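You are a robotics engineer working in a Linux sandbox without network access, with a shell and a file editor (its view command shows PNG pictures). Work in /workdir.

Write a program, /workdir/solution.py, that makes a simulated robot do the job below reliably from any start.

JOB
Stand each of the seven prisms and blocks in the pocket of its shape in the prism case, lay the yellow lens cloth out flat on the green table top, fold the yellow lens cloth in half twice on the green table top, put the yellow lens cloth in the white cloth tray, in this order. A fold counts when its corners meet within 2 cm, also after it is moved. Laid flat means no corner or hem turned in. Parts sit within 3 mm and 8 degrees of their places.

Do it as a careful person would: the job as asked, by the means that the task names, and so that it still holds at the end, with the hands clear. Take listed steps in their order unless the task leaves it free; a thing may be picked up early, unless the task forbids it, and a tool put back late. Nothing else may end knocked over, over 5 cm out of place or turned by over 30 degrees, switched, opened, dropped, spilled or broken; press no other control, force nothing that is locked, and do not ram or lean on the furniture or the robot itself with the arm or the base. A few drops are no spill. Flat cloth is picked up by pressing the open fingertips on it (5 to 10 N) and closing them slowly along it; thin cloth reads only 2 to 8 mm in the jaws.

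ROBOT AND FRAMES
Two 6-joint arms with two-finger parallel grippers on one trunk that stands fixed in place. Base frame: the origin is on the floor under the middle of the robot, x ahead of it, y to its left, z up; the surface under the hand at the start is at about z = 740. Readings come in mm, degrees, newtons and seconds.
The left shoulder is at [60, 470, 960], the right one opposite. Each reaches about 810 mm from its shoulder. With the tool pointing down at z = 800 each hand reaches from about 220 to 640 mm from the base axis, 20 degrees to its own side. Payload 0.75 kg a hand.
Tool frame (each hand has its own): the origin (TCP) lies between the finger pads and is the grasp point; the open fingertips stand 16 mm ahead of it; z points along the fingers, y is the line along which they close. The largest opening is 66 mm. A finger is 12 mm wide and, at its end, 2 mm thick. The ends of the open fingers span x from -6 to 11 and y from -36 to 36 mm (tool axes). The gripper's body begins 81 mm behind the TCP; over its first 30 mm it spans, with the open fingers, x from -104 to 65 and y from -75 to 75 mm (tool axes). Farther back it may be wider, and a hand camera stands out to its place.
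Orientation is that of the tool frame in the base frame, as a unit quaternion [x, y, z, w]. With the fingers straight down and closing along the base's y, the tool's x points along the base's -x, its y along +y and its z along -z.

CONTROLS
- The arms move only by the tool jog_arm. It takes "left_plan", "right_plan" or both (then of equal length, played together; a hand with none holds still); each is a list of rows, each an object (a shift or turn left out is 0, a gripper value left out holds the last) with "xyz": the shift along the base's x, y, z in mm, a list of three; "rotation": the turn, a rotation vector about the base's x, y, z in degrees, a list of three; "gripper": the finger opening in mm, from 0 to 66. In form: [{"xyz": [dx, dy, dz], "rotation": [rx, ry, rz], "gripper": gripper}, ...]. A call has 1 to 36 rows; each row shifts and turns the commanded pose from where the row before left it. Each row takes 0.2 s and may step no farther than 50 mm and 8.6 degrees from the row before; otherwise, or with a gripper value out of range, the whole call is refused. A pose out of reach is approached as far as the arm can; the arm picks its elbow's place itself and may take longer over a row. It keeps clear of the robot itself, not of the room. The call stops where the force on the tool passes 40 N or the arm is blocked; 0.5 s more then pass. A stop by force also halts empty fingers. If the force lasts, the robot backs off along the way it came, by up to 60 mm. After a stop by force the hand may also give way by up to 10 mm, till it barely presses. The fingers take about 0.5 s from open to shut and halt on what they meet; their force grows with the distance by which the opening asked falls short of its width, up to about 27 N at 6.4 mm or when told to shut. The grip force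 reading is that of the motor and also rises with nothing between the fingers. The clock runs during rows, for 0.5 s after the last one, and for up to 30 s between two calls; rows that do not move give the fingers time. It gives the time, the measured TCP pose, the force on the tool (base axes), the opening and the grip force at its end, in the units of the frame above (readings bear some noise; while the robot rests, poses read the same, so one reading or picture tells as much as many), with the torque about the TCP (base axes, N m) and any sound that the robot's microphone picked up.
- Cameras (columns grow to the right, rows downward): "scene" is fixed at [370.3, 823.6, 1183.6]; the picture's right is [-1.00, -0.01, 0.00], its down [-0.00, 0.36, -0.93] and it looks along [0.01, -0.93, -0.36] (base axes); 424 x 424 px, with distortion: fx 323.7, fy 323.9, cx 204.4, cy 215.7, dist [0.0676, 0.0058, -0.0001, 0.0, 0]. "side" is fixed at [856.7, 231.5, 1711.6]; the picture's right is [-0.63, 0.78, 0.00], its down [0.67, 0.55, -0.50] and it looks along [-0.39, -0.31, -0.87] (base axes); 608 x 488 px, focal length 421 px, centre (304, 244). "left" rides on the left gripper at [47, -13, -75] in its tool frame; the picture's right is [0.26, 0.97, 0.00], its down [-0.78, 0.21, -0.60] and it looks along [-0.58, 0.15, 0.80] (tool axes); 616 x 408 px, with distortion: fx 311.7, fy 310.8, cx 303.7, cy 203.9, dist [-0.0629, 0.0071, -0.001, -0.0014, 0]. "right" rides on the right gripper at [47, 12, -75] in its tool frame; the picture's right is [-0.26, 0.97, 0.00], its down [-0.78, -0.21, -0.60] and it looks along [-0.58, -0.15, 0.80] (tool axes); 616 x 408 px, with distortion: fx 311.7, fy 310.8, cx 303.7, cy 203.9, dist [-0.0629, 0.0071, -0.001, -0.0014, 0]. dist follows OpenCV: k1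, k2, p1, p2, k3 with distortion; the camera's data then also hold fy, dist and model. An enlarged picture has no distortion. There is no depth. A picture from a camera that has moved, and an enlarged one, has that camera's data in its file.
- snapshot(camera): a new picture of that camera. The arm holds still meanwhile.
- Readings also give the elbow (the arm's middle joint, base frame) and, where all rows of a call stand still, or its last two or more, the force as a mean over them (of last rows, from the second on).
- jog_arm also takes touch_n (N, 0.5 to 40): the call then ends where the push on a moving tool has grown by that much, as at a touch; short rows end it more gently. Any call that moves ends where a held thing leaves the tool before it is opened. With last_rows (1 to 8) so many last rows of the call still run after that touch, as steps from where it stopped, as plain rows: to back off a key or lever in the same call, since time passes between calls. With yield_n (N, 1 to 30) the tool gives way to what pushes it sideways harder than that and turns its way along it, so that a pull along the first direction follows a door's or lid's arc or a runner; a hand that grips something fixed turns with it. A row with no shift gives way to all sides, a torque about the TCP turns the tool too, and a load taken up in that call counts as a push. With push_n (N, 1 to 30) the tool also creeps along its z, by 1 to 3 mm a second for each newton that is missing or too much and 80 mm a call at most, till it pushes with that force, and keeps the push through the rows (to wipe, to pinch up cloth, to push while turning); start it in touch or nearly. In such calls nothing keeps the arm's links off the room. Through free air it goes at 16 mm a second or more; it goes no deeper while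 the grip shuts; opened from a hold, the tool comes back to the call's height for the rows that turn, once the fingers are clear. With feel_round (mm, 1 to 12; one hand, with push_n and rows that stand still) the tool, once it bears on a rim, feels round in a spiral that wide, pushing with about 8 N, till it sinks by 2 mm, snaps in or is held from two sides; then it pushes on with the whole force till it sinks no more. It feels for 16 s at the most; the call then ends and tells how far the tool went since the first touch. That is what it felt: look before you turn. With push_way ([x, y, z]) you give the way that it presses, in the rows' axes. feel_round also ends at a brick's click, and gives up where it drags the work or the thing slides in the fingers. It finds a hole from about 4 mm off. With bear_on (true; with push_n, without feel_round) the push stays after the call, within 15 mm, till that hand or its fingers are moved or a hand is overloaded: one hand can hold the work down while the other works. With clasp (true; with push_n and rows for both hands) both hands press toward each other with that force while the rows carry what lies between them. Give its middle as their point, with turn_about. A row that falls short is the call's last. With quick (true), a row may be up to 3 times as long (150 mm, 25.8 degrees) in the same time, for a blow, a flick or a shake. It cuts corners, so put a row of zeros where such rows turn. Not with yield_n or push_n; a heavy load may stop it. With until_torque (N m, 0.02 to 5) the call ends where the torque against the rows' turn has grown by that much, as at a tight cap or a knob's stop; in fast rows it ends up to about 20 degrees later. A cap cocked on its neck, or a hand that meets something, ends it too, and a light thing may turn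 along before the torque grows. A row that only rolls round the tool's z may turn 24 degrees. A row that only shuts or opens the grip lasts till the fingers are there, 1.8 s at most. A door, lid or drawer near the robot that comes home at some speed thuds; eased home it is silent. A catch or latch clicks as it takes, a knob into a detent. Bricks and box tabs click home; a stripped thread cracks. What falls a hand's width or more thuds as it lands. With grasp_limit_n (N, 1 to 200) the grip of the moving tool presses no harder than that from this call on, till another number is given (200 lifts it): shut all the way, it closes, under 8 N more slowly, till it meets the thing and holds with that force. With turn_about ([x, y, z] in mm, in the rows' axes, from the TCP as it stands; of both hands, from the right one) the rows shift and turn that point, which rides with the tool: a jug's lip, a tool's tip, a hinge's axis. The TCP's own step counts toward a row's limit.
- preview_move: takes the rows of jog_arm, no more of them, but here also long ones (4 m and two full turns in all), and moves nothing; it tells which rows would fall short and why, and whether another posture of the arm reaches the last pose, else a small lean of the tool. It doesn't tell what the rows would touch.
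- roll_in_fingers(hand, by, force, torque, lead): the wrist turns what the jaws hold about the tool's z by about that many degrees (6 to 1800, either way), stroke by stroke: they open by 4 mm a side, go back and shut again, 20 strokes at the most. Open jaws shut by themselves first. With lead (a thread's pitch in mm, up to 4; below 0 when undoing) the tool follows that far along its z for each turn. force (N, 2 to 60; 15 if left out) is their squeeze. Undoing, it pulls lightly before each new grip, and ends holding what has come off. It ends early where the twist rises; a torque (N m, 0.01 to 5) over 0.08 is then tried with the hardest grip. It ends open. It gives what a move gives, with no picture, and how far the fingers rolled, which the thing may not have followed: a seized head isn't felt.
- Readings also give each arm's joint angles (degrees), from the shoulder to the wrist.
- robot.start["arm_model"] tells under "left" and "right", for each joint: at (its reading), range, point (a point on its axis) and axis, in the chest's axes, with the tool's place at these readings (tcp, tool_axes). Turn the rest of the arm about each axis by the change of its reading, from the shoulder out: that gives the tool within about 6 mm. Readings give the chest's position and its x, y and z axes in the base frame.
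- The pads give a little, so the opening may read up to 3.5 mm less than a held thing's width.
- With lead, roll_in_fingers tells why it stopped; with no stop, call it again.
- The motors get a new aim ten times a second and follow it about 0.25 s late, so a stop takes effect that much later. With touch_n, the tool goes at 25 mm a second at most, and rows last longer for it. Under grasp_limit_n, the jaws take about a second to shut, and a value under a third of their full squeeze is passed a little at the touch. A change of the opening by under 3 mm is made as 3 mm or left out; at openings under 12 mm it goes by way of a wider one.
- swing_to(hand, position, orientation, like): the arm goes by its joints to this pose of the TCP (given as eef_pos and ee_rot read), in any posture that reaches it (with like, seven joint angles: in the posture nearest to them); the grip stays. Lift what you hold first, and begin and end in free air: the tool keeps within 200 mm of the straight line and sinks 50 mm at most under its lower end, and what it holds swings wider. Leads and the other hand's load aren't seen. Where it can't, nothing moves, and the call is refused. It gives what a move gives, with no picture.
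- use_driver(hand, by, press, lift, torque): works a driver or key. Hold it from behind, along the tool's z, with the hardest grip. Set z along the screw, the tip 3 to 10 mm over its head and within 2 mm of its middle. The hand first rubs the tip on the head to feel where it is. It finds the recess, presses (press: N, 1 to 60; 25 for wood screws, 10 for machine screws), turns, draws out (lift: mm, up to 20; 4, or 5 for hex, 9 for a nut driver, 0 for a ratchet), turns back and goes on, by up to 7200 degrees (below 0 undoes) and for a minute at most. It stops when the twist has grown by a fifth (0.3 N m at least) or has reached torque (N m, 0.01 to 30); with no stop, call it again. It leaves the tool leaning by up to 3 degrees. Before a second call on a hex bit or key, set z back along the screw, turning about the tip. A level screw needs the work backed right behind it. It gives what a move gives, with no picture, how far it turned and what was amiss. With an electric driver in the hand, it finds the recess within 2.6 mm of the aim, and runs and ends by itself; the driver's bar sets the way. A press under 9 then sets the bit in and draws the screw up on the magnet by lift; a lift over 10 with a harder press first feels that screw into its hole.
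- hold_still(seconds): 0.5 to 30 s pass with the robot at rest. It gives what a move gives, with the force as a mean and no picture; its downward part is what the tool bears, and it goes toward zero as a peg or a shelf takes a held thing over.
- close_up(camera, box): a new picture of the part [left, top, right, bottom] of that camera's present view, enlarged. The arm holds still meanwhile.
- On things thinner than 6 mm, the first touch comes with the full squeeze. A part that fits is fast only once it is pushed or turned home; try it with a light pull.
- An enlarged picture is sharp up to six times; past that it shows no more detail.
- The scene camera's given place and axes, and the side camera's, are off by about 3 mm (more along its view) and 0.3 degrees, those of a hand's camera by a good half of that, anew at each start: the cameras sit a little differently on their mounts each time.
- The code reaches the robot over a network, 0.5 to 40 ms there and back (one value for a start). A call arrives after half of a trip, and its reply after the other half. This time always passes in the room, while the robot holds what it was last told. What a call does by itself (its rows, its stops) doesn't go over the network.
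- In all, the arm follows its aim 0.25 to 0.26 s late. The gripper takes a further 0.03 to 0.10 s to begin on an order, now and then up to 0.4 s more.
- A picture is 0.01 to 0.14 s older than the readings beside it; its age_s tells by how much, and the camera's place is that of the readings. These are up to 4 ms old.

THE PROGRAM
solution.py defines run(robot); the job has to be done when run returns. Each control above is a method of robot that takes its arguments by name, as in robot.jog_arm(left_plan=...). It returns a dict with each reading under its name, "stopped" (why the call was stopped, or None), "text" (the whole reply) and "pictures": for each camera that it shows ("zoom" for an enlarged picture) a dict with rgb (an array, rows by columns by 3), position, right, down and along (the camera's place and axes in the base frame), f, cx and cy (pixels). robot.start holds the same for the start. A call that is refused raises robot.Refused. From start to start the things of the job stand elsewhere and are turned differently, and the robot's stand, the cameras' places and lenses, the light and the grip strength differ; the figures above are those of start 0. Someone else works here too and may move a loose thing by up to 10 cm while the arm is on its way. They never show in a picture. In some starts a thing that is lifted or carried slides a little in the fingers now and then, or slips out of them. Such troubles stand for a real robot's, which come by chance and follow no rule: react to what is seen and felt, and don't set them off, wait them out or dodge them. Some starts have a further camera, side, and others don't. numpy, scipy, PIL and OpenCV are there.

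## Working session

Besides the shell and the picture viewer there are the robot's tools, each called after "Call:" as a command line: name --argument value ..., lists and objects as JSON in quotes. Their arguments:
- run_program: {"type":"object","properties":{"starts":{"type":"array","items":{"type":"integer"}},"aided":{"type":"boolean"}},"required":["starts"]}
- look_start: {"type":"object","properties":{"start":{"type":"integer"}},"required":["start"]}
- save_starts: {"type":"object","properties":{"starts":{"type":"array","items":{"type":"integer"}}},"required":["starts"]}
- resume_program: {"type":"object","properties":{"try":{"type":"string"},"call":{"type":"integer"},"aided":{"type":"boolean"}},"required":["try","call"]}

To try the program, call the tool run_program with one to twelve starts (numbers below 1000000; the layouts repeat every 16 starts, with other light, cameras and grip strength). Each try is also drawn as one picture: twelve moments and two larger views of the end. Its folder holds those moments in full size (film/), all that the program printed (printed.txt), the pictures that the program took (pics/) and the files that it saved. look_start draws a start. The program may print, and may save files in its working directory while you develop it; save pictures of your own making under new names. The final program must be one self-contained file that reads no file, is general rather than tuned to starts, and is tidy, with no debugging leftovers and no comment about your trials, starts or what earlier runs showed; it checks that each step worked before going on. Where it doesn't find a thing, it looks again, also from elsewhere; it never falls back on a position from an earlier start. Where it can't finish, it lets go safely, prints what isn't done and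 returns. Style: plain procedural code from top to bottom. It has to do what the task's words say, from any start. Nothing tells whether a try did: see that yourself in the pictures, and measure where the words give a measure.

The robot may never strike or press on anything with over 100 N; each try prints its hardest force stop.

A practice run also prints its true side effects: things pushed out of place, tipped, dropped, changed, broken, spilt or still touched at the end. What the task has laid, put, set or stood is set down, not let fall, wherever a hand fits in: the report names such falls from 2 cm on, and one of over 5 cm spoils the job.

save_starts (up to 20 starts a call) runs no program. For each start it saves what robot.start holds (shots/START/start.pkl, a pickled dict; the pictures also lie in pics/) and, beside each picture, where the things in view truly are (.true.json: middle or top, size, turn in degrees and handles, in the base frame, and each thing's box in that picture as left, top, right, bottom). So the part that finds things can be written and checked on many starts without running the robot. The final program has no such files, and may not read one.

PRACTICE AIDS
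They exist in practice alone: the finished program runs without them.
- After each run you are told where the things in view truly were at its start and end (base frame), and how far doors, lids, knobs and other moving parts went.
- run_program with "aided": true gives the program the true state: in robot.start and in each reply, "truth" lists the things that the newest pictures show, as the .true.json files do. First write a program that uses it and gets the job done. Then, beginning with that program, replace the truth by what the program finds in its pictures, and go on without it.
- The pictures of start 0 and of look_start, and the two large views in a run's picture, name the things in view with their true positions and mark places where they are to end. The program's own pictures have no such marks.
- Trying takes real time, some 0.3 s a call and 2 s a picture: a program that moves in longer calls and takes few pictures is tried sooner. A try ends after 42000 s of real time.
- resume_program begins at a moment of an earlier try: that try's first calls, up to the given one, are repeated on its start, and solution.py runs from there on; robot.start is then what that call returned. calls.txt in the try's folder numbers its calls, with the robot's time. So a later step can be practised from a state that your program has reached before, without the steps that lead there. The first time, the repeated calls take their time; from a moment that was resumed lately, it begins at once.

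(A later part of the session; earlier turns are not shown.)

```bash
cd /workdir; cat src/10_arm.py src/20_move.py
```

```text
"""Stand seven prisms in their case, then spread a lens cloth, fold it twice and put it in its tray.

All lengths are in mm and all angles in degrees. A pose is a pair (position, rotation matrix).
"""
import itertools

import cv2
import numpy as np
from scipy import ndimage
from scipy.optimize import least_squares, linear_sum_assignment
from scipy.spatial import cKDTree
from scipy.spatial.transform import Rotation

HANDS = ("left", "right")
TABLE_Z = 740.0
UP = np.array([0.0, 0.0, 1.0])

# What the program knows at the moment: the robot, its last readings, and a record for each arm.
world = {}


# ---------------------------------------------------------------- geometry

def unit(v):
    v = np.asarray(v, float)
    return v / (np.linalg.norm(v, axis=-1, keepdims=True) + 1e-12)


def turn(axis, angle):
    """Rotation matrix about the base axis 0, 1 or 2."""
    c, s = np.cos(np.radians(angle)), np.sin(np.radians(angle))
    i, j = (axis + 1) % 3, (axis + 2) % 3
    R = np.eye(3)
    R[i, i] = R[j, j] = c
    R[j, i], R[i, j] = s, -s
    return R


def to_matrix(rotvec):
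    return cv2.Rodrigues(np.radians(np.asarray(rotvec, float)))[0]


def to_rotvec(R):
    return Rotation.from_matrix(R).as_rotvec(degrees=True)


def heading(v):
    return float(np.degrees(np.arctan2(v[1], v[0])))


def bearing(angle):
    return np.array([np.cos(np.radians(angle)), np.sin(np.radians(angle)), 0.0])


def wrap(angle, period=360.0):
    return (angle + period / 2) % period - period / 2


def lifted(xy, z):
    return np.array([xy[0], xy[1], z], float)


def pointing(yaw, lean=0.0):
    """Fingers down, leaning by `lean` toward the heading `yaw`, and closing across that heading."""
    return turn(2, yaw) @ turn(1, 180.0 - lean)


def compose(a, b):
    return a[0] + a[1] @ b[0], a[1] @ b[1]


def inverse(a):
    return -a[1].T @ a[0], a[1].T


def apply(pose, points):
    return np.asarray(points, float) @ pose[1].T + pose[0]


def blend(a, b, t):
    return a[0] + t * (b[0] - a[0]), to_matrix(t * to_rotvec(b[1] @ a[1].T)) @ a[1]


def gap(a, b):
    """Distance and angle between two poses."""
    return float(np.linalg.norm(a[0] - b[0])), float(np.linalg.norm(to_rotvec(a[1] @ b[1].T)))


# ---------------------------------------------------------------- the arms' kinematics

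UPPER_ARM, ELBOW_SET, FOREARM, HAND_LENGTH = 305.9, 11.22, 299.9, 199.8
JOINTS = [0, 1, 3, 4, 5, 6]
JOINT_LOW = np.array([-175.0, -104.0, 25.0, -175.0, -105.0, -175.0])
JOINT_HIGH = np.array([175.0, 70.0, 178.0, 175.0, 126.0, 175.0])
SENSE = {"left": np.array([-1, 1, 1, -1, 1, -1.0]), "right": np.ones(6)}
TOOL_AXES = turn(1, 90.0)


def chain(hand, q):
    """Tool pose, elbow and wrist of the ideal arm at the joint angles q."""
    q = q * SENSE[hand]
    waist = turn(2, q[0])
    elbow = world[hand]["shoulder"] + waist @ turn(1, q[1] + ELBOW_SET)[:, 2] * UPPER_ARM
    forearm = waist @ turn(1, q[1] + q[2] - 90.0)
    wrist = elbow + forearm[:, 0] * FOREARM
    R = forearm @ turn(0, q[3]) @ turn(1, q[4]) @ turn(0, q[5]) @ TOOL_AXES
    return (wrist + R[:, 2] * HAND_LENGTH, R), elbow, wrist


def ideal_joints(hand, pose, near):
    """Joint angles of the ideal arm for a pose, with the wrist's posture nearest to `near`; None beyond reach."""
    d = pose[0] - pose[1][:, 2] * HAND_LENGTH - world[hand]["shoulder"]
    span, rise = np.linalg.norm(d), np.degrees(np.arctan2(d[2], np.hypot(d[0], d[1])))
    if not 60.0 < span < UPPER_ARM + FOREARM - 0.5:
        return None
    at_shoulder = np.degrees(np.arccos((UPPER_ARM ** 2 + span ** 2 - FOREARM ** 2) / (2 * UPPER_ARM * span)))
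    at_wrist = np.degrees(np.arccos((FOREARM ** 2 + span ** 2 - UPPER_ARM ** 2) / (2 * FOREARM * span)))
    waist, shoulder, pitch = heading(d), 90.0 - rise - at_shoulder - ELBOW_SET, at_wrist - rise
    W = (turn(2, waist) @ turn(1, pitch)).T @ pose[1] @ TOOL_AXES.T
    bend = np.degrees(np.arccos(np.clip(W[0, 0], -1, 1)))
    roll, spin = heading([-W[2, 0], W[1, 0]]), heading([W[0, 2], W[0, 1]])
    options = [np.array([waist, shoulder, pitch + 90.0 - shoulder, *w]) * SENSE[hand]
               for w in ((roll, bend, spin), (wrap(roll + 180.0), -bend, wrap(spin + 180.0)))]
    return min(options, key=lambda q: np.abs(q - near)[3:5].sum())


def gravity_load(hand, q):
    """Rough torque of the arm's weight on each joint, in N m."""
    (_, R), elbow, wrist = chain(hand, q)
    shoulder, waist = world[hand]["shoulder"], q[0] * SENSE[hand][0]
    out, along = bearing(waist), unit(wrist - elbow)
    hand_centre = wrist + 90.0 * R[:, 2] - 15.0 * R[:, 0]
    moment = np.cross(hand_centre - wrist, -UP) * 0.009
    pitch_axis = to_matrix(along * q[3] * SENSE[hand][3]) @ bearing(waist + 90.0)
    at_elbow = ((hand_centre - elbow) * 0.009 + (wrist - elbow) * 0.0035) @ out
    at_shoulder = at_elbow + (elbow - shoulder) @ out * 0.020
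    return np.array([0.0, at_shoulder, at_elbow, moment @ along, moment @ pitch_axis, moment @ R[:, 2]]) * SENSE[hand]


# The calibration of an arm: joint zeros, joint flex, shift and tilt of its foot, shift and tilt of its camera.
ZEROS, FLEX, FOOT_SHIFT, FOOT_TILT, LENS_SHIFT, LENS_TILT = (
    slice(0, 6), slice(6, 12), slice(12, 15), slice(15, 18), slice(18, 21), slice(21, 24))
CALIBRATION_SPREAD = np.array([1.0, 0.8, 0.8, 3.0, 2.0, 3.0] + [0.01, 0.06, 0.1, 0.5, 0.5, 0.01]
                              + [1.0] * 3 + [0.3] * 3 + [2.0] * 3 + [0.2] * 3)


def foot_pose(hand, calibration):
    R, shoulder = to_matrix(calibration[FOOT_TILT]), world[hand]["shoulder"]
    return shoulder - R @ shoulder + calibration[FOOT_SHIFT], R


def tool_at(hand, q, calibration=None, load=None):
    """Where the tool truly is when the joints read q."""
    c = world[hand]["calibration"] if calibration is None else calibration
    load = gravity_load(hand, q) if load is None else load
    return compose(foot_pose(hand, c), chain(hand, q + c[ZEROS] + c[FLEX] * load)[0])


def camera_mount(hand, calibration=None):
    c = world[hand]["calibration"] if calibration is None else calibration
    position, R = world[hand]["mount"]
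    return position + c[LENS_SHIFT], to_matrix(c[LENS_TILT]) @ R


def joints_for(hand, pose, near=None, margin=2.0):
    """Joint readings that truly bring the tool to a pose; None if it is out of reach."""
    c = world[hand]["calibration"]
    near = world[hand]["q"] if near is None else near
    q = ideal_joints(hand, compose(inverse(foot_pose(hand, c)), pose), near + c[ZEROS])
    if q is None:
        return None
    q = q - c[ZEROS] - c[FLEX] * gravity_load(hand, q - c[ZEROS])
    room = np.array([1.0, 1.0, 4.0, 3.0, 2.0, 3.0]) * margin
    return q if np.all((q > JOINT_LOW + room) & (q < JOINT_HIGH - room)) else None


def posture_for(hand, pose, margin=2.0):
    """Joints for a pose with the wrist bent the usual way and clear of its straight position; else None."""
    q = joints_for(hand, pose, np.array([0.0, 0.0, 0.0, 0.0, 90.0, 0.0]), margin)
    return q if q is not None and q[4] > 14.0 and abs(q[3]) < 110.0 else None


def tool(hand):
    return tool_at(hand, world[hand]["q"])


def opening(hand):
    return world["readings"][hand + "_opening"]


def read_joints(hand, readings):
    """Joint angles, sharpened with the finer readings of the elbow and the tool."""
    q = np.array(readings[hand + "_joint angles"], float)[JOINTS]
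    R = Rotation.from_quat(readings[hand + "_ee_rot"]).as_matrix()

    def misfit(x):
        (position, axes), elbow, _ = chain(hand, x)
        twist = axes @ R.T
        return np.r_[(x - q) / 0.04, (position - readings[hand + "_eef_pos"]) / 0.15,
                     (elbow - readings[hand + "_elbow"]) / 0.2, (twist - twist.T)[[2, 0, 1], [1, 2, 0]] / 0.0016]

    r = misfit(q)
    slope = np.array([(misfit(q + 0.01 * e) - r) / 0.01 for e in np.eye(6)]).T
    return q - np.linalg.lstsq(slope, r, rcond=None)[0]


# ---------------------------------------------------------------- moving the arms

# A joint rests short of its command: its weight sags it, and friction holds it anywhere in a band.
# An arm's "slack" tells where in that band each joint is, from -1 to 1.
SAG = np.array([0.0, 0.17, 0.125, 0.5, 0.6, 0.0])
BAND = np.array([0.15, 0.50, 0.48, 0.12, 0.20, 0.15])
BAND_PER_LOAD = np.array([0.0, 0.09, 0.0, 0.0, 0.0, 0.0])


def friction_band(hand, q):
    return BAND + BAND_PER_LOAD * np.abs(gravity_load(hand, q))


def command_for(hand, q, slack):
    return q - SAG * gravity_load(hand, q) + slack * friction_band(hand, q)


def take_readings(reply, commands=None):
    """Note a reply; `commands` holds the last joint command of each hand that was moved."""
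    world["readings"] = reply
    for hand in HANDS:
        arm = world[hand]
        q = read_joints(hand, reply)
        if commands and hand in commands:
            command = q if reply["stopped"] else commands[hand]
            slack = (command - command_for(hand, q, 0.0)) / friction_band(hand, q)
            arm["slack"] = np.clip(slack, -1.0, 1.0)
        arm["q"] = q
    return reply


def rows_along(hand, path):
    """The rows that lead the joints through `path`, and the last joint command."""
    arm = world[hand]
    q, slack = arm["q"], arm["slack"]
    command = command_for(hand, q, slack)
    pose, rows = chain(hand, command)[0], []
    for target in path:
        moving = np.abs(target - q) > 0.03
        slack, q = np.where(moving, np.sign(target - q), slack), np.where(moving, target, q)
        command = command_for(hand, target, slack)
        ahead = chain(hand, command)[0]
        rows.append({"xyz": ahead[0] - pose[0], "rotation": to_rotvec(ahead[1] @ pose[1].T)})
        pose = ahead
    return rows, command


def within_row_limits(rows):
    """Carry what exceeds a row's limits over to the next row."""
    shift, twist, result = np.zeros(3), np.eye(3), []
    for row in rows:
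        shift, twist = shift + row["xyz"], to_matrix(row["rotation"]) @ twist
        step = shift * min(1.0, 49.0 / (np.linalg.norm(shift) + 1e-9))
        rotvec = to_rotvec(twist)
        rotvec *= min(1.0, 8.5 / (np.linalg.norm(rotvec) + 1e-9))
        shift, twist = shift - step, twist @ to_matrix(-rotvec)
        result.append(dict(row, xyz=step.tolist(), rotation=rotvec.tolist()))
    return result


def follow(paths, grips=None, **options):
    """Lead one or both hands through joint paths of equal length; `grips` gives openings row by row."""
    count = len(next(iter(paths.values())))
    for first in range(0, count, 36):
        plans, commands = {}, {}
        for hand, path in paths.items():
            rows, commands[hand] = rows_along(hand, path[first:first + 36])
            for row, grip in zip(rows, (grips or {}).get(hand, [])[first:first + 36]):
                row["gripper"] = float(np.clip(grip, 0.0, 66.0))
            plans[hand + "_plan"] = within_row_limits(rows)
        reply = take_readings(world["robot"].jog_arm(**plans, **options), commands)
        if reply["stopped"]:
            return False
    return True


def pace(tracks, speed):
    """Rows for dense joint tracks of equal length: at most `speed` mm a row, easing in and out."""
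    effort = 0.0
    for hand, track in tracks.items():
        poses = [chain(hand, q)[0] for q in track]
        steps = np.array([gap(a, b) for a, b in zip(poses, poses[1:])])
        swing = np.abs(np.diff(track, axis=0)).max(axis=1)
        effort = np.maximum(effort, np.max([steps[:, 0] / speed, steps[:, 1] / 7.0, swing / 12.0], axis=0))
    marks = np.r_[0.0, np.cumsum(effort + 1e-9)]
    count = int(np.ceil(marks[-1])) + (2 if marks[-1] > 1.0 else 1 if marks[-1] > 0.3 else 0)
    weights = np.minimum(np.minimum(np.arange(1, count + 1) / 2.0, np.arange(count, 0, -1) / 2.5), 1.0)
    at = np.cumsum(weights) / weights.sum() * marks[-1]
    return {hand: np.array([np.interp(at, marks, joint) for joint in np.array(track).T]).T
            for hand, track in tracks.items()}


def straight_track(hand, poses, q=None, steps=8):
    """Joints along straight lines through `poses`, from q on; None where the arm cannot follow them."""
    track = [world[hand]["q"] if q is None else q]
    for goal in poses:
        origin = tool_at(hand, track[-1])
        for t in np.arange(1, steps + 1) / steps:
            ahead = joints_for(hand, blend(origin, goal, t), track[-1], margin=0.5)
            if ahead is None or np.abs(ahead - track[-1]).max() > 60.0:
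                return None
            track.append(ahead)
    return np.array(track)


def move(goals, speed=30.0, grips=None, **options):
    """Move hands in straight lines through their lists of poses. Tells whether they got through."""
    tracks = {hand: straight_track(hand, poses) for hand, poses in goals.items()}
    if any(track is None for track in tracks.values()):
        return False
    return follow(pace(tracks, speed), {hand: [grip] for hand, grip in (grips or {}).items()}, **options)


def settle(goals, tolerance=1.0, tries=3):
    """Bring hands to their poses, correcting until they are within `tolerance`."""
    for _ in range(tries):
        off = {hand: [pose] for hand, pose in goals.items()
               if np.max(np.array(gap(tool(hand), pose)) / [1.0, 0.6]) > tolerance}
        if not off or not move(off, speed=15.0):
            break
    return all(gap(tool(hand), pose)[0] < 3.0 * tolerance for hand, pose in goals.items())


def set_grips(grips, rows=1, **options):
    """Open or shut fingers, evenly over some rows, with the arms at rest."""
    plans = {hand + "_plan": [{"gripper": float(np.clip(g, 0.0, 66.0))}
                              for g in np.linspace(opening(hand), grip, rows + 1)[1:]]
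             for hand, grip in grips.items()}
    return take_readings(world["robot"].jog_arm(**plans, **options))


# A finger's sections in the tool frame: z, least and greatest x, and its inner and outer y from the pad.
FINGER = np.array([[-75.0, -25, 23, 5, 28], [-51, -36, 27, 4, 28], [-34, -29, 13, 3, 24], [16, -7, 5.5, 0, 2.5]])
# The rest of the hand as boxes (middle and half size): rail, camera, housing and wrist.
BODY = np.array([[[0, 0, -95], [33, 77, 16]], [[42, 0, -89], [23, 25, 11]],
                 [[-75, 0, -118], [40, 27, 22]], [[0, 0, -175], [42, 45, 65]]], float)


def box_corners(centre, half):
    return np.asarray(centre, float) + np.array(list(itertools.product((-1, 1), repeat=3))) * half


def finger_corners(section, gape, side):
    z, x_low, x_high, y_in, y_out = section
    return np.array([[x, side * (gape / 2 + y), z] for x in (x_low, x_high) for y in (y_in, y_out)])


BODY_CORNERS = np.concatenate([box_corners(*box) for box in BODY])


def lowest_point(pose, gape=66.0, load=()):
    """Height of the lowest point of the hand and of the points `load` (tool frame) that it carries."""
    fingers = [finger_corners(section, gape, side) for section in FINGER for side in (-1, 1)]
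    return apply(pose, np.concatenate([BODY_CORNERS, *fingers, np.reshape(load, (-1, 3))]))[:, 2].min()


def clearance(pose, gape, points):
    """Distance from the hand, with the space between its fingers, to the nearest of some points."""
    local = apply(inverse(pose), np.reshape(points, (-1, 3)))
    x, y, z = local.T
    x_low, x_high, _, y_out = (np.interp(z, FINGER[:, 0], column) for column in FINGER[:, 1:].T)
    beyond = [np.c_[np.maximum(x_low - x, x - x_high), np.abs(y) - gape / 2 - y_out, np.abs(z + 30.0) - 46.0]]
    beyond += [np.abs(local - middle) - half for middle, half in BODY]
    return min(np.linalg.norm(part.clip(0), axis=1).min(initial=np.inf) for part in beyond)


def swing_track(hand, goal, floor, load):
    """Joints from here to the joints `goal`, arched to keep the hand above `floor`; a load is kept at that height."""
    track = np.linspace(world[hand]["q"], goal, 25)
    ends = [lowest_point(tool_at(hand, q), load=load) for q in track[[0, -1]]]
    for k, way in enumerate(track[1:-1], 1):
        least = min(floor, ends[0] + 25.0 * k, ends[1] + 25.0 * (24 - k))
        most = max(floor, ends[0] - 10.0 * k, ends[1] - 10.0 * (24 - k)) if len(load) else np.inf
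        for _ in range(6):
            pose = tool_at(hand, way)
            height = lowest_point(pose, load=load)
            lack = np.clip(height, least, most) - height
            if abs(lack) < 1.0:
                break
            way[1] -= np.degrees(lack / max(np.linalg.norm((pose[0] - world[hand]["shoulder"])[:2]), 250.0))
    return track


def swing(hand, goal, floor=TABLE_Z + 70.0, speed=45.0, grip=None, load=()):
    """Take a hand through free air to the joints `goal`. Tells whether it arrived."""
    for _ in range(2):
        follow(pace({hand: swing_track(hand, goal, floor, load)}, speed), None if grip is None else {hand: [grip]})
        if gap(tool(hand), tool_at(hand, goal))[0] < 15.0 and np.abs(world[hand]["q"] - goal).max() < 25.0:
            return True
    return False
```

```bash
cd /workdir; cat src/70_cloth.py src/80_fold.py
```

```text
# ---------------------------------------------------------------- seeing the cloth and the tray

CLOTH_SIDE, TRAY_SIDE, TRAY_HEIGHT = 290.0, 210.0, 25.0
MAP_STEP = 2.0
MAP = grid_on((150, -800), (950, 600), MAP_STEP, TABLE_Z + 1.5)
SQUARE = np.array([[1.0, 1], [-1, 1], [-1, -1], [1, -1]]) / 2


def cloth_mask(view):
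    r, g, b = np.moveaxis(cv2.GaussianBlur(view["rgb"], (0, 0), 0.6) + 4.0, -1, 0).clip(1.0)
    return (r * g > 3.0 * b * b) & (r > 0.9 * g) & (r < 1.55 * g) & (g > 35)


def largest_patch(mask):
    labels = ndimage.label(mask)[0]
    return ndimage.binary_fill_holes(labels == 1 + np.bincount(labels.ravel(), minlength=2)[1:].argmax())


def depth_in(region):
    """How far each cell of the map lies inside a region; below zero outside it."""
    inner, outer = (cv2.distanceTransform(part.astype(np.uint8), cv2.DIST_L2, 5) for part in (region, ~region))
    return (inner - outer - np.where(region, 0.5, -0.5)).clip(-500, 500) * MAP_STEP


def map_at(values, points):
    cells = (np.asarray(points, float)[..., :2] - MAP[0, 0, :2]) / MAP_STEP
    return ndimage.map_coordinates(values, [cells[..., 1], cells[..., 0]], order=1, mode="nearest")


def region_of(polygon):
    cells = (np.asarray(polygon)[:, :2] - MAP[0, 0, :2]) / MAP_STEP * 16
    return cv2.fillPoly(np.zeros(MAP.shape[:2], np.uint8), [cells.round().astype(np.int32)], 1, shift=4) > 0


def outline_of(region):
    """Points round a region of the map, counter-clockwise and 2 mm apart."""
    contours = cv2.findContours(region.astype(np.uint8), cv2.RETR_EXTERNAL, cv2.CHAIN_APPROX_NONE)[0]
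    line = max(contours, key=len)[::-1, 0] * MAP_STEP + MAP[0, 0, :2]
    line = ndimage.gaussian_filter1d(line, 0.8, axis=0, mode="wrap")
    line = np.r_[line, line[:1]]
    marks = np.r_[0.0, np.cumsum(np.linalg.norm(np.diff(line, axis=0), axis=1))]
    return np.array([np.interp(np.arange(0.0, marks[-1] - 1.0, 2.0), marks, axis) for axis in line.T]).T


def rectangle(place, length, width):
    """The corners of a level rectangle round a pose, counter-clockwise from its far left one."""
    return apply(place, np.c_[SQUARE * [length, width], np.zeros(4)])


def swing_all(goals, floor=TABLE_Z + 70.0, grip=66.0):
    """Take hands through free air to their joints, together."""
    tracks = {hand: swing_track(hand, q, floor, ()) for hand, q in goals.items()}
    follow(pace(tracks, 45.0), {hand: [grip] for hand in goals})
    return all(gap(tool(hand), tool_at(hand, q))[0] < 15.0 or swing(hand, q, floor) for hand, q in goals.items())


def rest(hand):
    return posture_for(hand, (world[hand]["shoulder"] + [280.0, 0.0, 60.0], pointing(0.0, 15.0)))


def watch(spot, distance=510.0):
    """Pictures of a spot of the table from high above, taken by the hands that are near enough."""
    target, goals = lifted(spot, TABLE_Z), {}
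    reach = {hand: np.linalg.norm((target - world[hand]["shoulder"])[:2]) for hand in HANDS}
    near = [hand for hand in HANDS if reach[hand] <= max(770.0, min(reach.values()))]
    for hand in near:
        outward = heading(target - world[hand]["shoulder"])
        goals[hand] = viewpoint(hand, target, distance, sight_line(outward, 18.0), (305, 95 + 50 * len(near)), outward)
    near = [hand for hand in near if goals[hand] is not None]
    swing_all({hand: goals[hand] if hand in near else rest(hand) for hand in HANDS})
    return [look(hand) for hand in near]


def chart(views):
    """Maps of the cloth, of the bare table and of all that the views show."""
    yellow, seen = share_seen(views, [cloth_mask(view) for view in views], MAP)
    green = share_seen(views, [table_and_glass(view)[0] for view in views], MAP)[0]
    return largest_patch(yellow > np.maximum(0.3, 1.1 * green)), green > 0.3, seen > 0.5


def see_cloth():
    """The cloth's outline, from as many views as it takes to see all of it; None if it is nowhere on the table."""
    views, spot, outline = [], world["cloth"], None
    elsewhere = [(450, -50), (520, -380), (520, 250), (680, -250), (420, -600), (420, 550)]
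    for _ in range(7):
        views += watch(spot)
        cloth, _, seen = chart(views)
        if cloth.sum() * MAP_STEP ** 2 < 5000.0:
            spot = elsewhere[0]
            elsewhere = elsewhere[1:] + [spot]
            continue
        outline, world["cloth"] = outline_of(cloth), MAP[cloth].mean(axis=0)
        cut = outline[map_at(depth_in(seen), outline) < 3.0]
        if len(cut) < 3:
            break
        spot = cut[np.linalg.norm(cut - spot[:2], axis=1).argmax()]
    return outline


def area_of(outline):
    return cv2.contourArea(outline.astype(np.float32))


def four_corners(outline, out):
    """An outline's corners as a rectangle's, counter-clockwise from the far left one as seen along the heading `out`."""
    yaw = out + wrap(cv2.minAreaRect(outline.astype(np.float32))[2] - out, 90.0)
    return [{"at": outline[(outline @ bearing(yaw + angle)[:2]).argmax()], "inward": yaw + angle + 180.0, "angle": 90.0}
            for angle in (45.0, 135.0, 225.0, 315.0)]


def shape_of(outline, corners):
    """The lengths of the left, near, right and far side between four corners, and how far the outline strays from them."""
    points = np.array([corner["at"] for corner in corners])
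    stray = max(abs(cv2.pointPolygonTest(points.astype(np.float32), point, True)) for point in outline.tolist())
    return np.linalg.norm(np.roll(points, -1, axis=0) - points, axis=1), stray


def quadrangle(outline, out):
    """Where straight lines along an outline's four sides meet, counter-clockwise from the far left as seen along `out`."""
    ends, lines = np.array([corner["at"] for corner in four_corners(outline, out)]), []
    for first, last in zip(ends, np.roll(ends, -1, axis=0)):
        length, along = np.linalg.norm(last - first), unit(last - first)
        x, y = np.array([along, [-along[1], along[0]]]) @ (outline - (first + last) / 2).T
        own = (np.abs(x) < 0.5 * length - 14.0) & (np.abs(y) < 35.0)
        dx, dy, *point = cv2.fitLine((outline[own] if own.sum() > 5 else np.array([first, last])).astype(np.float32),
                                     cv2.DIST_HUBER, 1.5, 0.01, 0.01).ravel()
        lines.append([-dy, dx, dy * point[0] - dx * point[1]])
    meetings = np.cross(np.roll(lines, 1, axis=0), lines)
    return meetings[:, :2] / (meetings[:, 2:] + 1e-9)


def on_side(quad, side, share=0.5):
    """A spot on the left, near, right or far side (0 to 3) of a quadrangle, described like a corner."""
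    first, last = quad[side], quad[(side + 1) % 4]
    return {"at": first + share * (last - first), "inward": heading(last - first) + 90.0, "angle": 180.0, "square": True}


def find_tray(views):
    """The pose of the tray's floor, by matching a white square on the green; None if the views do not show it."""
    greens = [table_and_glass(view)[0] for view in views]
    whites = [(view["rgb"].min(axis=2) > 85) & ~green & ~cloth_mask(view) for view, green in zip(views, greens)]
    white, green = (share_seen(views, masks, MAP + (TRAY_HEIGHT - 4.0) * UP)[0] for masks in (whites, greens))
    evidence, half, best = np.float32(white * (MAP[..., 0] > 200.0) - green), 90, (0.0, None)
    for yaw in np.arange(-45.0, 45.0, 1.5):
        pattern = np.zeros((2 * half + 1, 2 * half + 1), np.float32)
        for side, value in ((TRAY_SIDE + 40.0, -1.0), (TRAY_SIDE, 1.0), (TRAY_SIDE - 70.0, 0.3)):
            corners = (SQUARE @ turn(2, yaw)[:2, :2].T * side / MAP_STEP + half) * 16
            cv2.fillPoly(pattern, [corners.round().astype(np.int32)], value, shift=4)
        _, score, _, (x, y) = cv2.minMaxLoc(cv2.filter2D(evidence, -1, pattern / np.abs(pattern).sum()))
        if score > best[0]:
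            best = (score, (lifted(MAP[y, x], TABLE_Z + 3.0), turn(2, yaw)))
    return best[1] if best[0] > 0.4 else None


def corners_along(outline):
    """The convex corners of an outline, each with its place, inward bisector and angle."""
    def angles(reach):
        ahead, behind = np.roll(outline, -reach, axis=0) - outline, np.roll(outline, reach, axis=0) - outline
        return np.degrees(np.arctan2(behind[:, 1], behind[:, 0]) - np.arctan2(ahead[:, 1], ahead[:, 0])) % 360, ahead

    wide, ahead = angles(14)
    fine = angles(6)[0]
    blunt = wide + fine
    peaks = np.flatnonzero((blunt == ndimage.minimum_filter1d(blunt, 21, mode="wrap")) & (wide < 150))
    return [{"at": outline[k], "inward": heading(ahead[k]) + wide[k] / 2, "angle": wide[k],
             "doubt": abs(wide[k] - 92.0) + 0.7 * abs(fine[k] - 98.0)} for k in peaks]


def in_the_way(corners):
    """How far the tray has to go to the right, along its own side, to leave room for a cloth with these corners."""
    return (-(corners - world["tray"][0]) @ world["tray"][1][:, 1]).max(axis=-1) + TRAY_SIDE / 2 + 28.0


def choose_place(length, width, nearest_x=250.0):
    """The pose at which a rectangle of cloth has room, within reach of both hands; the tray may have to give way."""
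    room = depth_in(world["free"] | (MAP[..., 1] < world["tray"][0][1] + 160.0) & (MAP[..., 0] > 235.0))
    clear = depth_in(~region_of(rectangle(world["case"], *2 * CASE_HALF[:2])))
    middles, best = grid_on((380, -250), (520, 200), 5.0, TABLE_Z).reshape(-1, 1, 3), (np.inf, None)
    for yaw in range(-30, 31, 5):
        corners = rectangle((np.zeros(3), turn(2, yaw)), length, width)
        rim = middles + along_outline(corners[:, :2], 20.0, 0.0)[0]
        nearest, push = map_at(clear, rim).min(axis=1), in_the_way(middles + corners)
        cost = 2.0 * (18.0 - map_at(room, rim).min(axis=1)).clip(0) + 0.4 * abs(yaw)
        cost += 3.0 * (25.0 - nearest).clip(0) + 0.4 * (55.0 - nearest).clip(0)
        cost += 0.3 * (20.0 - map_at(clear, rim + 60.0 * bearing(yaw)).min(axis=1)).clip(0)
        cost += 3.0 * (nearest_x - rim[..., 0].min(axis=1)).clip(0) + np.where(push > 0, 12.0 + 0.1 * push, 0.0)
        for hand, own in zip(HANDS, (corners[:2], corners[2:])):
            reach = np.linalg.norm((middles + own - world[hand]["shoulder"])[..., :2], axis=2).max(axis=1)
            cost += 0.1 * (reach - 560.0).clip(0) + 0.4 * (reach - 670.0).clip(0) + 10.0 * (reach - 715.0).clip(0)
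        best = min(best, (cost.min(), (middles[cost.argmin(), 0], turn(2, yaw))), key=lambda option: option[0])
    return best[1]


# ---------------------------------------------------------------- handling the cloth

TIP = np.array([0.0, 0.0, 16.0])
# Ways to pinch a corner. A nip and a scrape have one fingertip on the cloth and plough the corner up to it with the
# other; the wider scrape takes all layers. Their tries, in order: the opening, how far inside the corner its middle
# lies, and how much lower the outer fingertip is, to stay on the table.
CLOTH_PINCHES = {"nip": [(32.0, 9.0, 1.0), (36.0, 14.0, 1.0), (32.0, 23.0, 0.0)],
                 1: [(40.0, 13.0, 0.7), (44.0, 17.0, 1.1), (40.0, 27.0, 0.0)],
                 2: [(46.0, 16.0, 1.3), (50.0, 18.0, 1.7), (54.0, 21.0, 1.0)],
                 "pleat": [(50.0, 0.0, 0.0), (50.0, 0.0, 0.0), (56.0, 0.0, 0.0)],
                 4: [(50.0, 16.0, 2.4), (56.0, 20.0, 2.0), (60.0, 24.0, 1.0)]}
# How far a corner springs ahead of the fingertips when they let go of it in a fold.
SPRING = {"nip": 14.0, "scrape": 0.0}


def tip(hand):
    return apply(tool(hand), TIP)


def tip_pose(point, yaw, lean):
    """The pose that puts the lower part of the fingertips on a point."""
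    R = pointing(yaw, lean)
    return point + UP * 6.0 * abs(R[2, 0]) + np.clip(lean / 6.0, -4.0, 4.0) * bearing(yaw) - R @ TIP, R


def effort(hand, pose):
    """Joints for a pose and how awkward they are; (None, inf) out of reach."""
    q = posture_for(hand, pose)
    if q is None:
        return None, np.inf
    beyond = np.array([q[1] - 60.0, 48.0 - q[2], abs(q[3]), 40.0 - q[4], abs(q[5]) - 100.0]).clip(0)
    return q, beyond @ [2.0, 1.5, 0.1, 1.0, 0.3]


def arm_points(hand, q):
    """Points on a hand's body and its forearm."""
    pose, (_, elbow, wrist) = tool_at(hand, q), chain(hand, q)
    forearm = [box_corners(point, [25.0] * 3) for point in np.linspace(wrist, elbow, 6)]
    return np.concatenate([apply(pose, BODY_CORNERS), apply(pose, BODY[:, 0]), [apply(pose, TIP)], *forearm])


def apart(ways):
    """How much room both hands leave each other in these stances."""
    for hand, way in ways.items():
        if "points" not in way:
            way["points"] = arm_points(hand, way["q"])
    return min(clearance(ways[a]["pose"], ways[a]["gape"], ways[b]["points"]) for a, b in (HANDS, HANDS[::-1]))


def things():
    """Points on the tray's rim, on the case and on the prisms."""
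    rim = along_outline(SQUARE * TRAY_SIDE, 6.0, 0.0)[0]
    return np.concatenate([apply(world["tray"], rim + z * UP) for z in (8.0, TRAY_HEIGHT - 3.0)] + [obstacles(None)])


def stances(hand, options, gape=0.0):
    """From (point, yaw, lean, cost), the ways in which a hand can have its fingertips there; the best first."""
    ways, points = [], things()
    for point, yaw, lean, cost in options:
        pose = tip_pose(point, yaw, lean)
        q, awkward = effort(hand, pose)
        if q is not None:
            room = clearance(pose, gape, points[np.abs(points - pose[0]).max(axis=1) < 170.0])
            cost += awkward + 0.25 * abs(lean - 15.0) + 3.0 * max(0.0, 14.0 - room)
            if room > 4.0:
                ways.append({"cost": cost, "point": point, "yaw": yaw, "lean": lean, "gape": gape, "pose": pose, "q": q})
    return sorted(ways, key=lambda way: way["cost"])


def joint_stances(options):
    """Choices from each hand's stances that keep the hands apart; the best first."""
    choices = itertools.product(*(ways[:36] for ways in options.values()))
    for choice in sorted(choices, key=lambda ways: sum(way["cost"] for way in ways)):
        if len(choice) == 1 or apart(dict(zip(options, choice))) > 30.0:
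            yield dict(zip(options, choice))


def closing_way(corner, yaw):
    """The heading from the outer finger to the inner one."""
    return corner["inward"] + wrap(yaw + 90.0 - corner["inward"], 180.0)


def pinch_point(corner, depth):
    return lifted(corner["at"], TABLE_Z) + depth * bearing(corner["inward"])


def hover_joints(hand, way):
    """Joints that hold a hand over its stance, so that its camera has the spot in plain view; None out of reach."""
    for back, rise in ((35.0, 70.0), (15.0, 55.0), (0.0, 40.0)):
        point = way["point"] + rise * UP - (back + 0.85 * rise * np.tan(np.radians(way["lean"]))) * bearing(way["yaw"])
        q = joints_for(hand, tip_pose(point, way["yaw"], way["lean"]), way["q"], 0.5)
        if q is not None:
            return q
    return None


def pinch_stances(hand, corner, kinds, penalty=lambda yaw: 0.0):
    """Stances for pinching a corner in these ways; `penalty` weighs the hand's heading."""
    found = []
    for kind in kinds:
        gape, depth, drop = CLOTH_PINCHES[kind][0]
        spread = (-20, -10, 0, 10, 20) if corner.get("square") else range(-45, 46, 15)
< truncated lines 298-305 >
...found, key=lambda way: way["cost"])


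def has_cloth(hand):
    return 0.8 < opening(hand) < 14.0


def sharpened(corner, view):
    """A corner as a close view shows it, but no farther off, as a raised one seems to be; None if it is not there."""
    if corner.get("inside"):
        return corner
    cloth, _, seen = chart([view])
    outline = outline_of(cloth) if cloth.any() else np.zeros((0, 2))
    outline = outline[(np.linalg.norm(outline - corner["at"], axis=1) < 28.0) & (map_at(depth_in(seen), outline) > 3.0)]
    if len(outline) < 8:
        return None
    away = np.linalg.norm(outline - corner["at"], axis=1)
    depth = outline @ bearing(corner["inward"])[:2] + 0.2 * away if corner["angle"] < 140.0 else away
    found, sight = outline[depth.argmin()], unit(corner["at"] - view["pose"][0][:2])
    if corner.get("square"):
        inward = bearing(corner["inward"])[:2]
        return dict(corner, at=corner["at"] + np.clip((found - corner["at"]) @ inward, -4.0, 4.0) * inward)
    return dict(corner, at=found - max(0.0, (found - corner["at"]) @ sight - 3.0) * sight)


def inspect(chosen):
    """Take the hands over their stances, and give the corners as seen from there; None if one is not found."""
    swing_all({hand: way["hover"] for hand, way in chosen.items()}, TABLE_Z + 65.0)
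    corners = {hand: sharpened(way["corner"], look(hand)) for hand, way in chosen.items()}
    return None if None in corners.values() else corners


def roll_for(way, drop, gape):
    """The turn that makes the outer fingertip lower than the inner one by `drop`."""
    return np.degrees(drop / np.maximum(gape, 14.0))[..., None] * bearing(closing_way(way["corner"], way["yaw"]) - 90.0)


def pinch_pose(way, height, drop):
    """A stance's pose at a height, rolled so that the outer fingertip is the lower one."""
    position, R = tip_pose(way["point"] + height * UP, way["yaw"], way["lean"])
    rolled = to_matrix(roll_for(way, drop, way["gape"])) @ R
    return position + (R - rolled) @ TIP + way["gape"] / 2 * abs(rolled[2, 1]) * UP, rolled


def press_and_close(chosen):
    """Press the open fingertips on the cloth's corners and close them slowly."""
    def poses(height):
        return {hand: pinch_pose(way, height, way["drop"]) for hand, way in chosen.items()}

    high = {hand: shifted(pose, -0.5 * chosen[hand]["lean"] * bearing(chosen[hand]["yaw"])) for hand, pose in poses(42.0).items()}
    move({hand: [high[hand], pose] for hand, pose in poses(13.0).items()}, 15.0, {hand: way["gape"] for hand, way in chosen.items()})
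    settle(poses(8.0), 1.5, 2)
    if max(gap(tool(hand), pose)[0] for hand, pose in poses(8.0).items()) > 15.0:
        return
    move({hand: [pose] for hand, pose in poses(-2.0).items()}, 4.0)
    for _ in range(5):
        plans, rows = {}, int(max(opening(hand) for hand in chosen) / 4.0) + 1
        for hand, way in chosen.items():
            left = opening(hand) * (opening(hand) > 6.0)
            step = (way["kind"] != "pleat") * left / rows / 2 * bearing(closing_way(way["corner"], way["yaw"]))
            gapes = np.linspace(left, 0.0, rows + 1)
            plans[hand + "_plan"] = [{"gripper": left}] + [
                {"gripper": float(gape), "xyz": step.tolist(), "rotation": roll.tolist()}
                for gape, roll in zip(gapes[1:], np.diff(roll_for(way, way["drop"], gapes), axis=0))] + [{}, {}]
        reply = take_readings(world["robot"].jog_arm(push_n=7.0, push_way=[0, 0, -1], **plans))
        if not reply["stopped"] and all(opening(hand) < 6.0 or reply[hand + "_gripper_force"] > 12.0 for hand in chosen):
            break
    if any(opening(hand) > 3.5 and world["readings"][hand + "_gripper_force"] < 12.0 for hand in chosen):
        log("EARLY", opening("left"), opening("right"))
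        set_grips({hand: 0.0 for hand in chosen}, 3)


def release(hands, gape=24.0):
    """Open the fingers a little and lift them off the cloth."""
    set_grips({hand: gape for hand in hands}, 3)
    move({hand: [shifted(tool(hand), 25.0 * UP - 25.0 * tool(hand)[1][:, 2])] for hand in hands}, 10.0)


def pinch(chosen):
    """Pinch up the cloth at these stances, deeper where a hand misses. Tells whether all hands have got it."""
    empty = dict(chosen)
    for attempt in range(3):
        corners = inspect(empty)
        if corners is None:
            break
        for hand, way in empty.items():
            gape, depth, drop = CLOTH_PINCHES[way["kind"]][attempt]
            way.update(corner=corners[hand], point=pinch_point(corners[hand], depth), gape=gape, depth=depth, drop=drop)
            world[hand]["stance"] = way
        press_and_close(empty)
        empty = {hand: way for hand, way in empty.items() if not has_cloth(hand) or opening(hand) < 1.25}
        if not empty:
            return True
        release(empty)
    if len(empty) < len(chosen):
        release([hand for hand in chosen if hand not in empty])
    return False


def plan_way(ways, yaws, start):
    """Poses that lead the fingertips through points, near the headings wished for, with the hands leaning as their
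    reach needs. Gives them and the last stances, or None."""
    poses, last = {hand: [] for hand in ways}, start
    for k in range(len(next(iter(ways.values())))):
        choices = {}
        for hand, way in ways.items():
            yaw, lean, most = last[hand]["yaw"], last[hand]["lean"], min(47.0 + 0.4 * (way[k][2] - TABLE_Z), 85.0)
            choices[hand] = stances(hand, [
                (way[k], yaw + spin, min(lean + tilt, most), 0.15 * (abs(spin) + abs(tilt)) + 0.4 * abs(wrap(yaw + spin - yaws[hand][k])))
                for spin in (-80, -50, -30, -15, -5, 0, 5, 15, 30, 50, 80) for tilt in (-40, -25, -10, 0, 10, 25, 40)
                if -36.0 < lean + tilt <= most + 10.0])
        last = next(joint_stances(choices), None)
        if last is None:
            return None
        for hand, way in last.items():
            poses[hand].append(way["pose"])
    return poses, last


def lead(ways, yaws, speed=25.0):
    """Lead the fingertips through points. Tells whether they got through, still holding the cloth."""
    plan = plan_way(ways, yaws, {hand: world[hand]["stance"] for hand in ways})
    if plan is None or not all(has_cloth(hand) for hand in ways):
        return False
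    for hand in ways:
        world[hand]["stance"] = plan[1][hand]
    return move(plan[0], speed) and all(has_cloth(hand) for hand in ways)


def bar():
    """Middle, heading from right to left, and length of the line between the fingertips of both hands."""
    line = tip("left") - tip("right")
    return (tip("left") + tip("right")) / 2, heading(line), np.linalg.norm(line)


def lead_bar(steps, speed=25.0):
    """Lead the line between the fingertips through steps like those of bar(); the hands turn with it."""
    ways = {hand: [middle + side * length * bearing(angle) for middle, angle, length in steps]
            for hand, side in zip(HANDS, (0.5, -0.5))}
    return lead(ways, {hand: [angle + world[hand]["to bar"] for _, angle, _ in steps] for hand in HANDS}, speed)


def stretch(middle, angle, length, most):
    """Draw the hands apart till the cloth holds them back. Gives the length at which it is just taut."""
    while length < most and lead_bar([(middle, angle, length + 9.0)], 10.0):
        length += 9.0
        taut = bar()[2]
        if taut < length - 6.0:
            lead_bar([(middle, angle, 2 * taut - length - 6.0)], 10.0)
            return taut - 6.0
    return length


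def draping(end, out, hang, room=np.inf):
    """The fingertips' way down that trails a hanging cloth onto the table, to lie from `end` along `out`."""
    steps = hang * np.array([(1.34, 1.2), (1.22, 1.03), (0.97, 0.88), (0.6, 0.55), (0.25, 0.2), (0.08, 0.04), (0, 0)])
    return [np.maximum(end + min(x, room) * out + (z + 7.0) * UP, [205.0, -np.inf, 0.0]) for x, z in steps]


def lay_down(end, out, across, hang, most=0.0, slack=6.0):
    """Lift the cloth by both hands, draw it taut up to the length `most`, and trail it onto the table.

    Gives the distance between the hands, or None if it went wrong.
    """
    (middle, angle, length), way = bar(), draping(end, out, hang)
    for hand in HANDS:
        world[hand]["to bar"] = world[hand]["stance"]["yaw"] - angle
    top = lifted(end + 0.7 * hang * out, way[0][2])
    rise = [(lifted(middle + t * (top - middle), TABLE_Z + z * (top[2] - TABLE_Z)), angle + t * wrap(across - angle),
             length - slack) for t, z in ((0.0, 0.15), (0.05, 0.4), (0.2, 0.7), (0.45, 0.9), (0.7, 1.0), (1.0, 1.0))]
    if not lead_bar(rise):
        return None
    length = stretch(top, across, length - slack, most)
    return length if lead_bar([(point, across, length) for point in way]) else None


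def trail(hand, way, yaws):
    """Lift the cloth by one hand till it hangs free, and trail it down this way. Tells whether it went well."""
    first = tip(hand)
    rise = [lifted(first + t * (way[0] - first), TABLE_Z + z * (way[0][2] - TABLE_Z))
            for t, z in ((0.0, 0.13), (0.0, 0.4), (0.1, 0.65), (0.3, 0.9), (0.7, 1.0))]
    return lead({hand: rise + way}, {hand: np.interp(range(len(rise + way)), (1, len(rise)), yaws)})


def trail_across(hand, place):
    """Trail the cloth along a free strip of the table that both hands reach. Gives its direction, or None."""
    blocked, lanes, shoulder = cKDTree(things()[things()[:, 0] > 200.0, :2]), [], world[hand]["shoulder"]
    for angle, x, y in itertools.product(range(0, 360, 15), (-30, 0, 30, 60), range(-90, 91, 30)):
        out = bearing(angle)
        lane = place[0] + [x, y, 0.0] + np.outer(np.linspace(-190.0, 190.0, 17), out)
        cost = (130.0 - blocked.query(lane[:, :2])[0].min()).clip(0) + 4.0 * (265.0 - lane[:, 0].min()).clip(0)
        reach = np.linalg.norm([(lane[0] - shoulder)[:2], (draping(lane[0], out, 360.0)[0] - shoulder)[:2]], axis=1)
        cost += 1.5 * (reach - [680.0, 720.0]).clip(0).sum() + 0.3 * abs(lane[8, 1]) + 0.3 * abs(abs(out[1]) * 100.0 - 70.0)
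        lanes.append((cost, lane[0], out))
    for _, end, out in sorted(lanes, key=lambda lane: lane[0])[:12:2]:
        if trail(hand, draping(end, out, 360.0), [heading(end - shoulder)] * 2):
            return out
    return None


def put_down(place):
    """Set down whatever the hands still hold, and let go of it."""
    holding = [hand for hand in HANDS if has_cloth(hand)]
    if holding and tip(holding[-1])[2] > TABLE_Z + 30.0:
        hand = max(holding, key=opening)
        other, holding = HANDS[hand == "left"], [hand]
        release([other], 66.0)
        swing(other, rest(other))
        if trail_across(hand, place) is None and has_cloth(hand):
            outward = heading(place[0] - world[hand]["shoulder"])
            low = stances(hand, [(place[0] + 20.0 * UP, outward, lean, 0.0) for lean in (0, 15, 30, 45)])
            swing(hand, low[0]["q"], TABLE_Z + 200.0, 25.0)
    if holding:
        release(holding)


def folding_way(way, goal):
    """The fingertips' way from a stance on a corner to where that corner comes to lie on the corner `goal`."""
    back = unit(lifted(way["corner"]["at"] - goal["at"], 0.0))
    first, last = way["point"], pinch_point(goal, way.get("depth", 15.0)) + SPRING[way["kind"]] * back
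    return [lifted(first + t * (last - first), TABLE_Z + z) for t, z in (
        (0.07, 25), (0.25, 70), (0.45, 115), (0.55, 115), (0.75, 70), (0.92, 28), (1.0, 9))]


def fold_over(moved, goals, kinds):
    """Lay two corners of the cloth on two others, one with each hand. Tells whether the hands got through with it."""
    along = heading(moved["left"]["at"] - moved["right"]["at"])

    def square(yaw):
        return 0.6 * abs(wrap(yaw - along, 180.0))

    def yaws(chosen):
        return {hand: np.linspace(way["yaw"], way["yaw"] + wrap(along - way["yaw"], 180.0), 7) for hand, way in chosen.items()}

    tried, options = set(), {hand: pinch_stances(hand, moved[hand], [kinds[hand]], square) for hand in HANDS}
    for chosen in joint_stances(options):
        sides = tuple(wrap(way["yaw"] - along + 90.0) > 0 for way in chosen.values())
        if sides not in tried and plan_way({hand: folding_way(chosen[hand], goals[hand]) for hand in HANDS}, yaws(chosen), chosen):
            break
        tried.add(sides)
    else:
        return False
    if not pinch(chosen) or not lead({hand: folding_way(chosen[hand], goals[hand]) for hand in HANDS}, yaws(chosen), 18.0):
        return False
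    settle({hand: world[hand]["stance"]["pose"] for hand in HANDS}, 1.5, 2)
    release(HANDS)
    return True


def push_tray(distance):
    """Slide the tray along its own side, to the right or (below zero) back, with the open right fingers."""
    way = -world["tray"][1][:, 1] * np.sign(distance)
    first, last = (lifted(world["tray"][0] + (travel - TRAY_SIDE / 2) * way, TABLE_Z + 8.0) for travel in (-28.0, abs(distance) - 11.0))
    for lean, side in itertools.product((0, 15, -15, 30), (0, 180)):
        poses = [tip_pose(point, heading(way) + side, lean) for point in (first + 60.0 * UP, first, last, last - 15.0 * way + 60.0 * UP)]
        joints = [posture_for("right", pose) for pose in poses]
        if all(q is not None for q in joints) and np.ptp(joints, axis=0).max() < 60.0:
            return swing("right", joints[0], grip=60.0) and all(move({"right": [pose]}, 10.0) for pose in poses[1:])
    return False


def drag(strokes):
    """Press shut fingers on the cloth's top layer and slide it; `strokes` holds each hand's point and shift."""
    options = {hand: stances(hand, [(point, heading(point - world[hand]["shoulder"]) + off, lean, 0.1 * abs(off))
                                    for off in (-40, -20, 0, 20, 40) for lean in (0, 15, 30, 40)])
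               for hand, (point, _) in strokes.items()}
    chosen = next(joint_stances(options), None)
    if chosen is None:
        return False
    def poses(height):
        return {hand: shifted(way["pose"], height * UP) for hand, way in chosen.items()}
    swing_all({hand: joints_for(hand, pose, chosen[hand]["q"], 0.5) for hand, pose in poses(45.0).items()}, TABLE_Z + 45.0, 0.0)
    move({hand: [pose] for hand, pose in poses(10.0).items()}, 10.0)
    move({hand: [pose] for hand, pose in poses(1.0).items()}, 4.0)
    goals = {hand: tip(hand) + shift for hand, (_, shift) in strokes.items()}
    for _ in range(3):
        lacks = {hand: lifted(goal - tip(hand), 0.0) for hand, goal in goals.items()}
        log("  lack", {h: v.round(1).tolist() for h, v in lacks.items()}, [tip(h)[2].round(1) for h in lacks], [world["readings"][h + "_force"] for h in lacks])
        if max(np.linalg.norm(lack) for lack in lacks.values()) < 2.0:
            break
        plans = {hand + "_plan": [{}] + [{"xyz": (lack / 6).tolist()}] * 6 for hand, lack in lacks.items()}
        take_readings(world["robot"].jog_arm(push_n=3.0, push_way=[0, 0, -1], **plans))
    move({hand: [shifted(tool(hand), 40.0 * UP)] for hand in strokes}, 10.0)
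    return True
```

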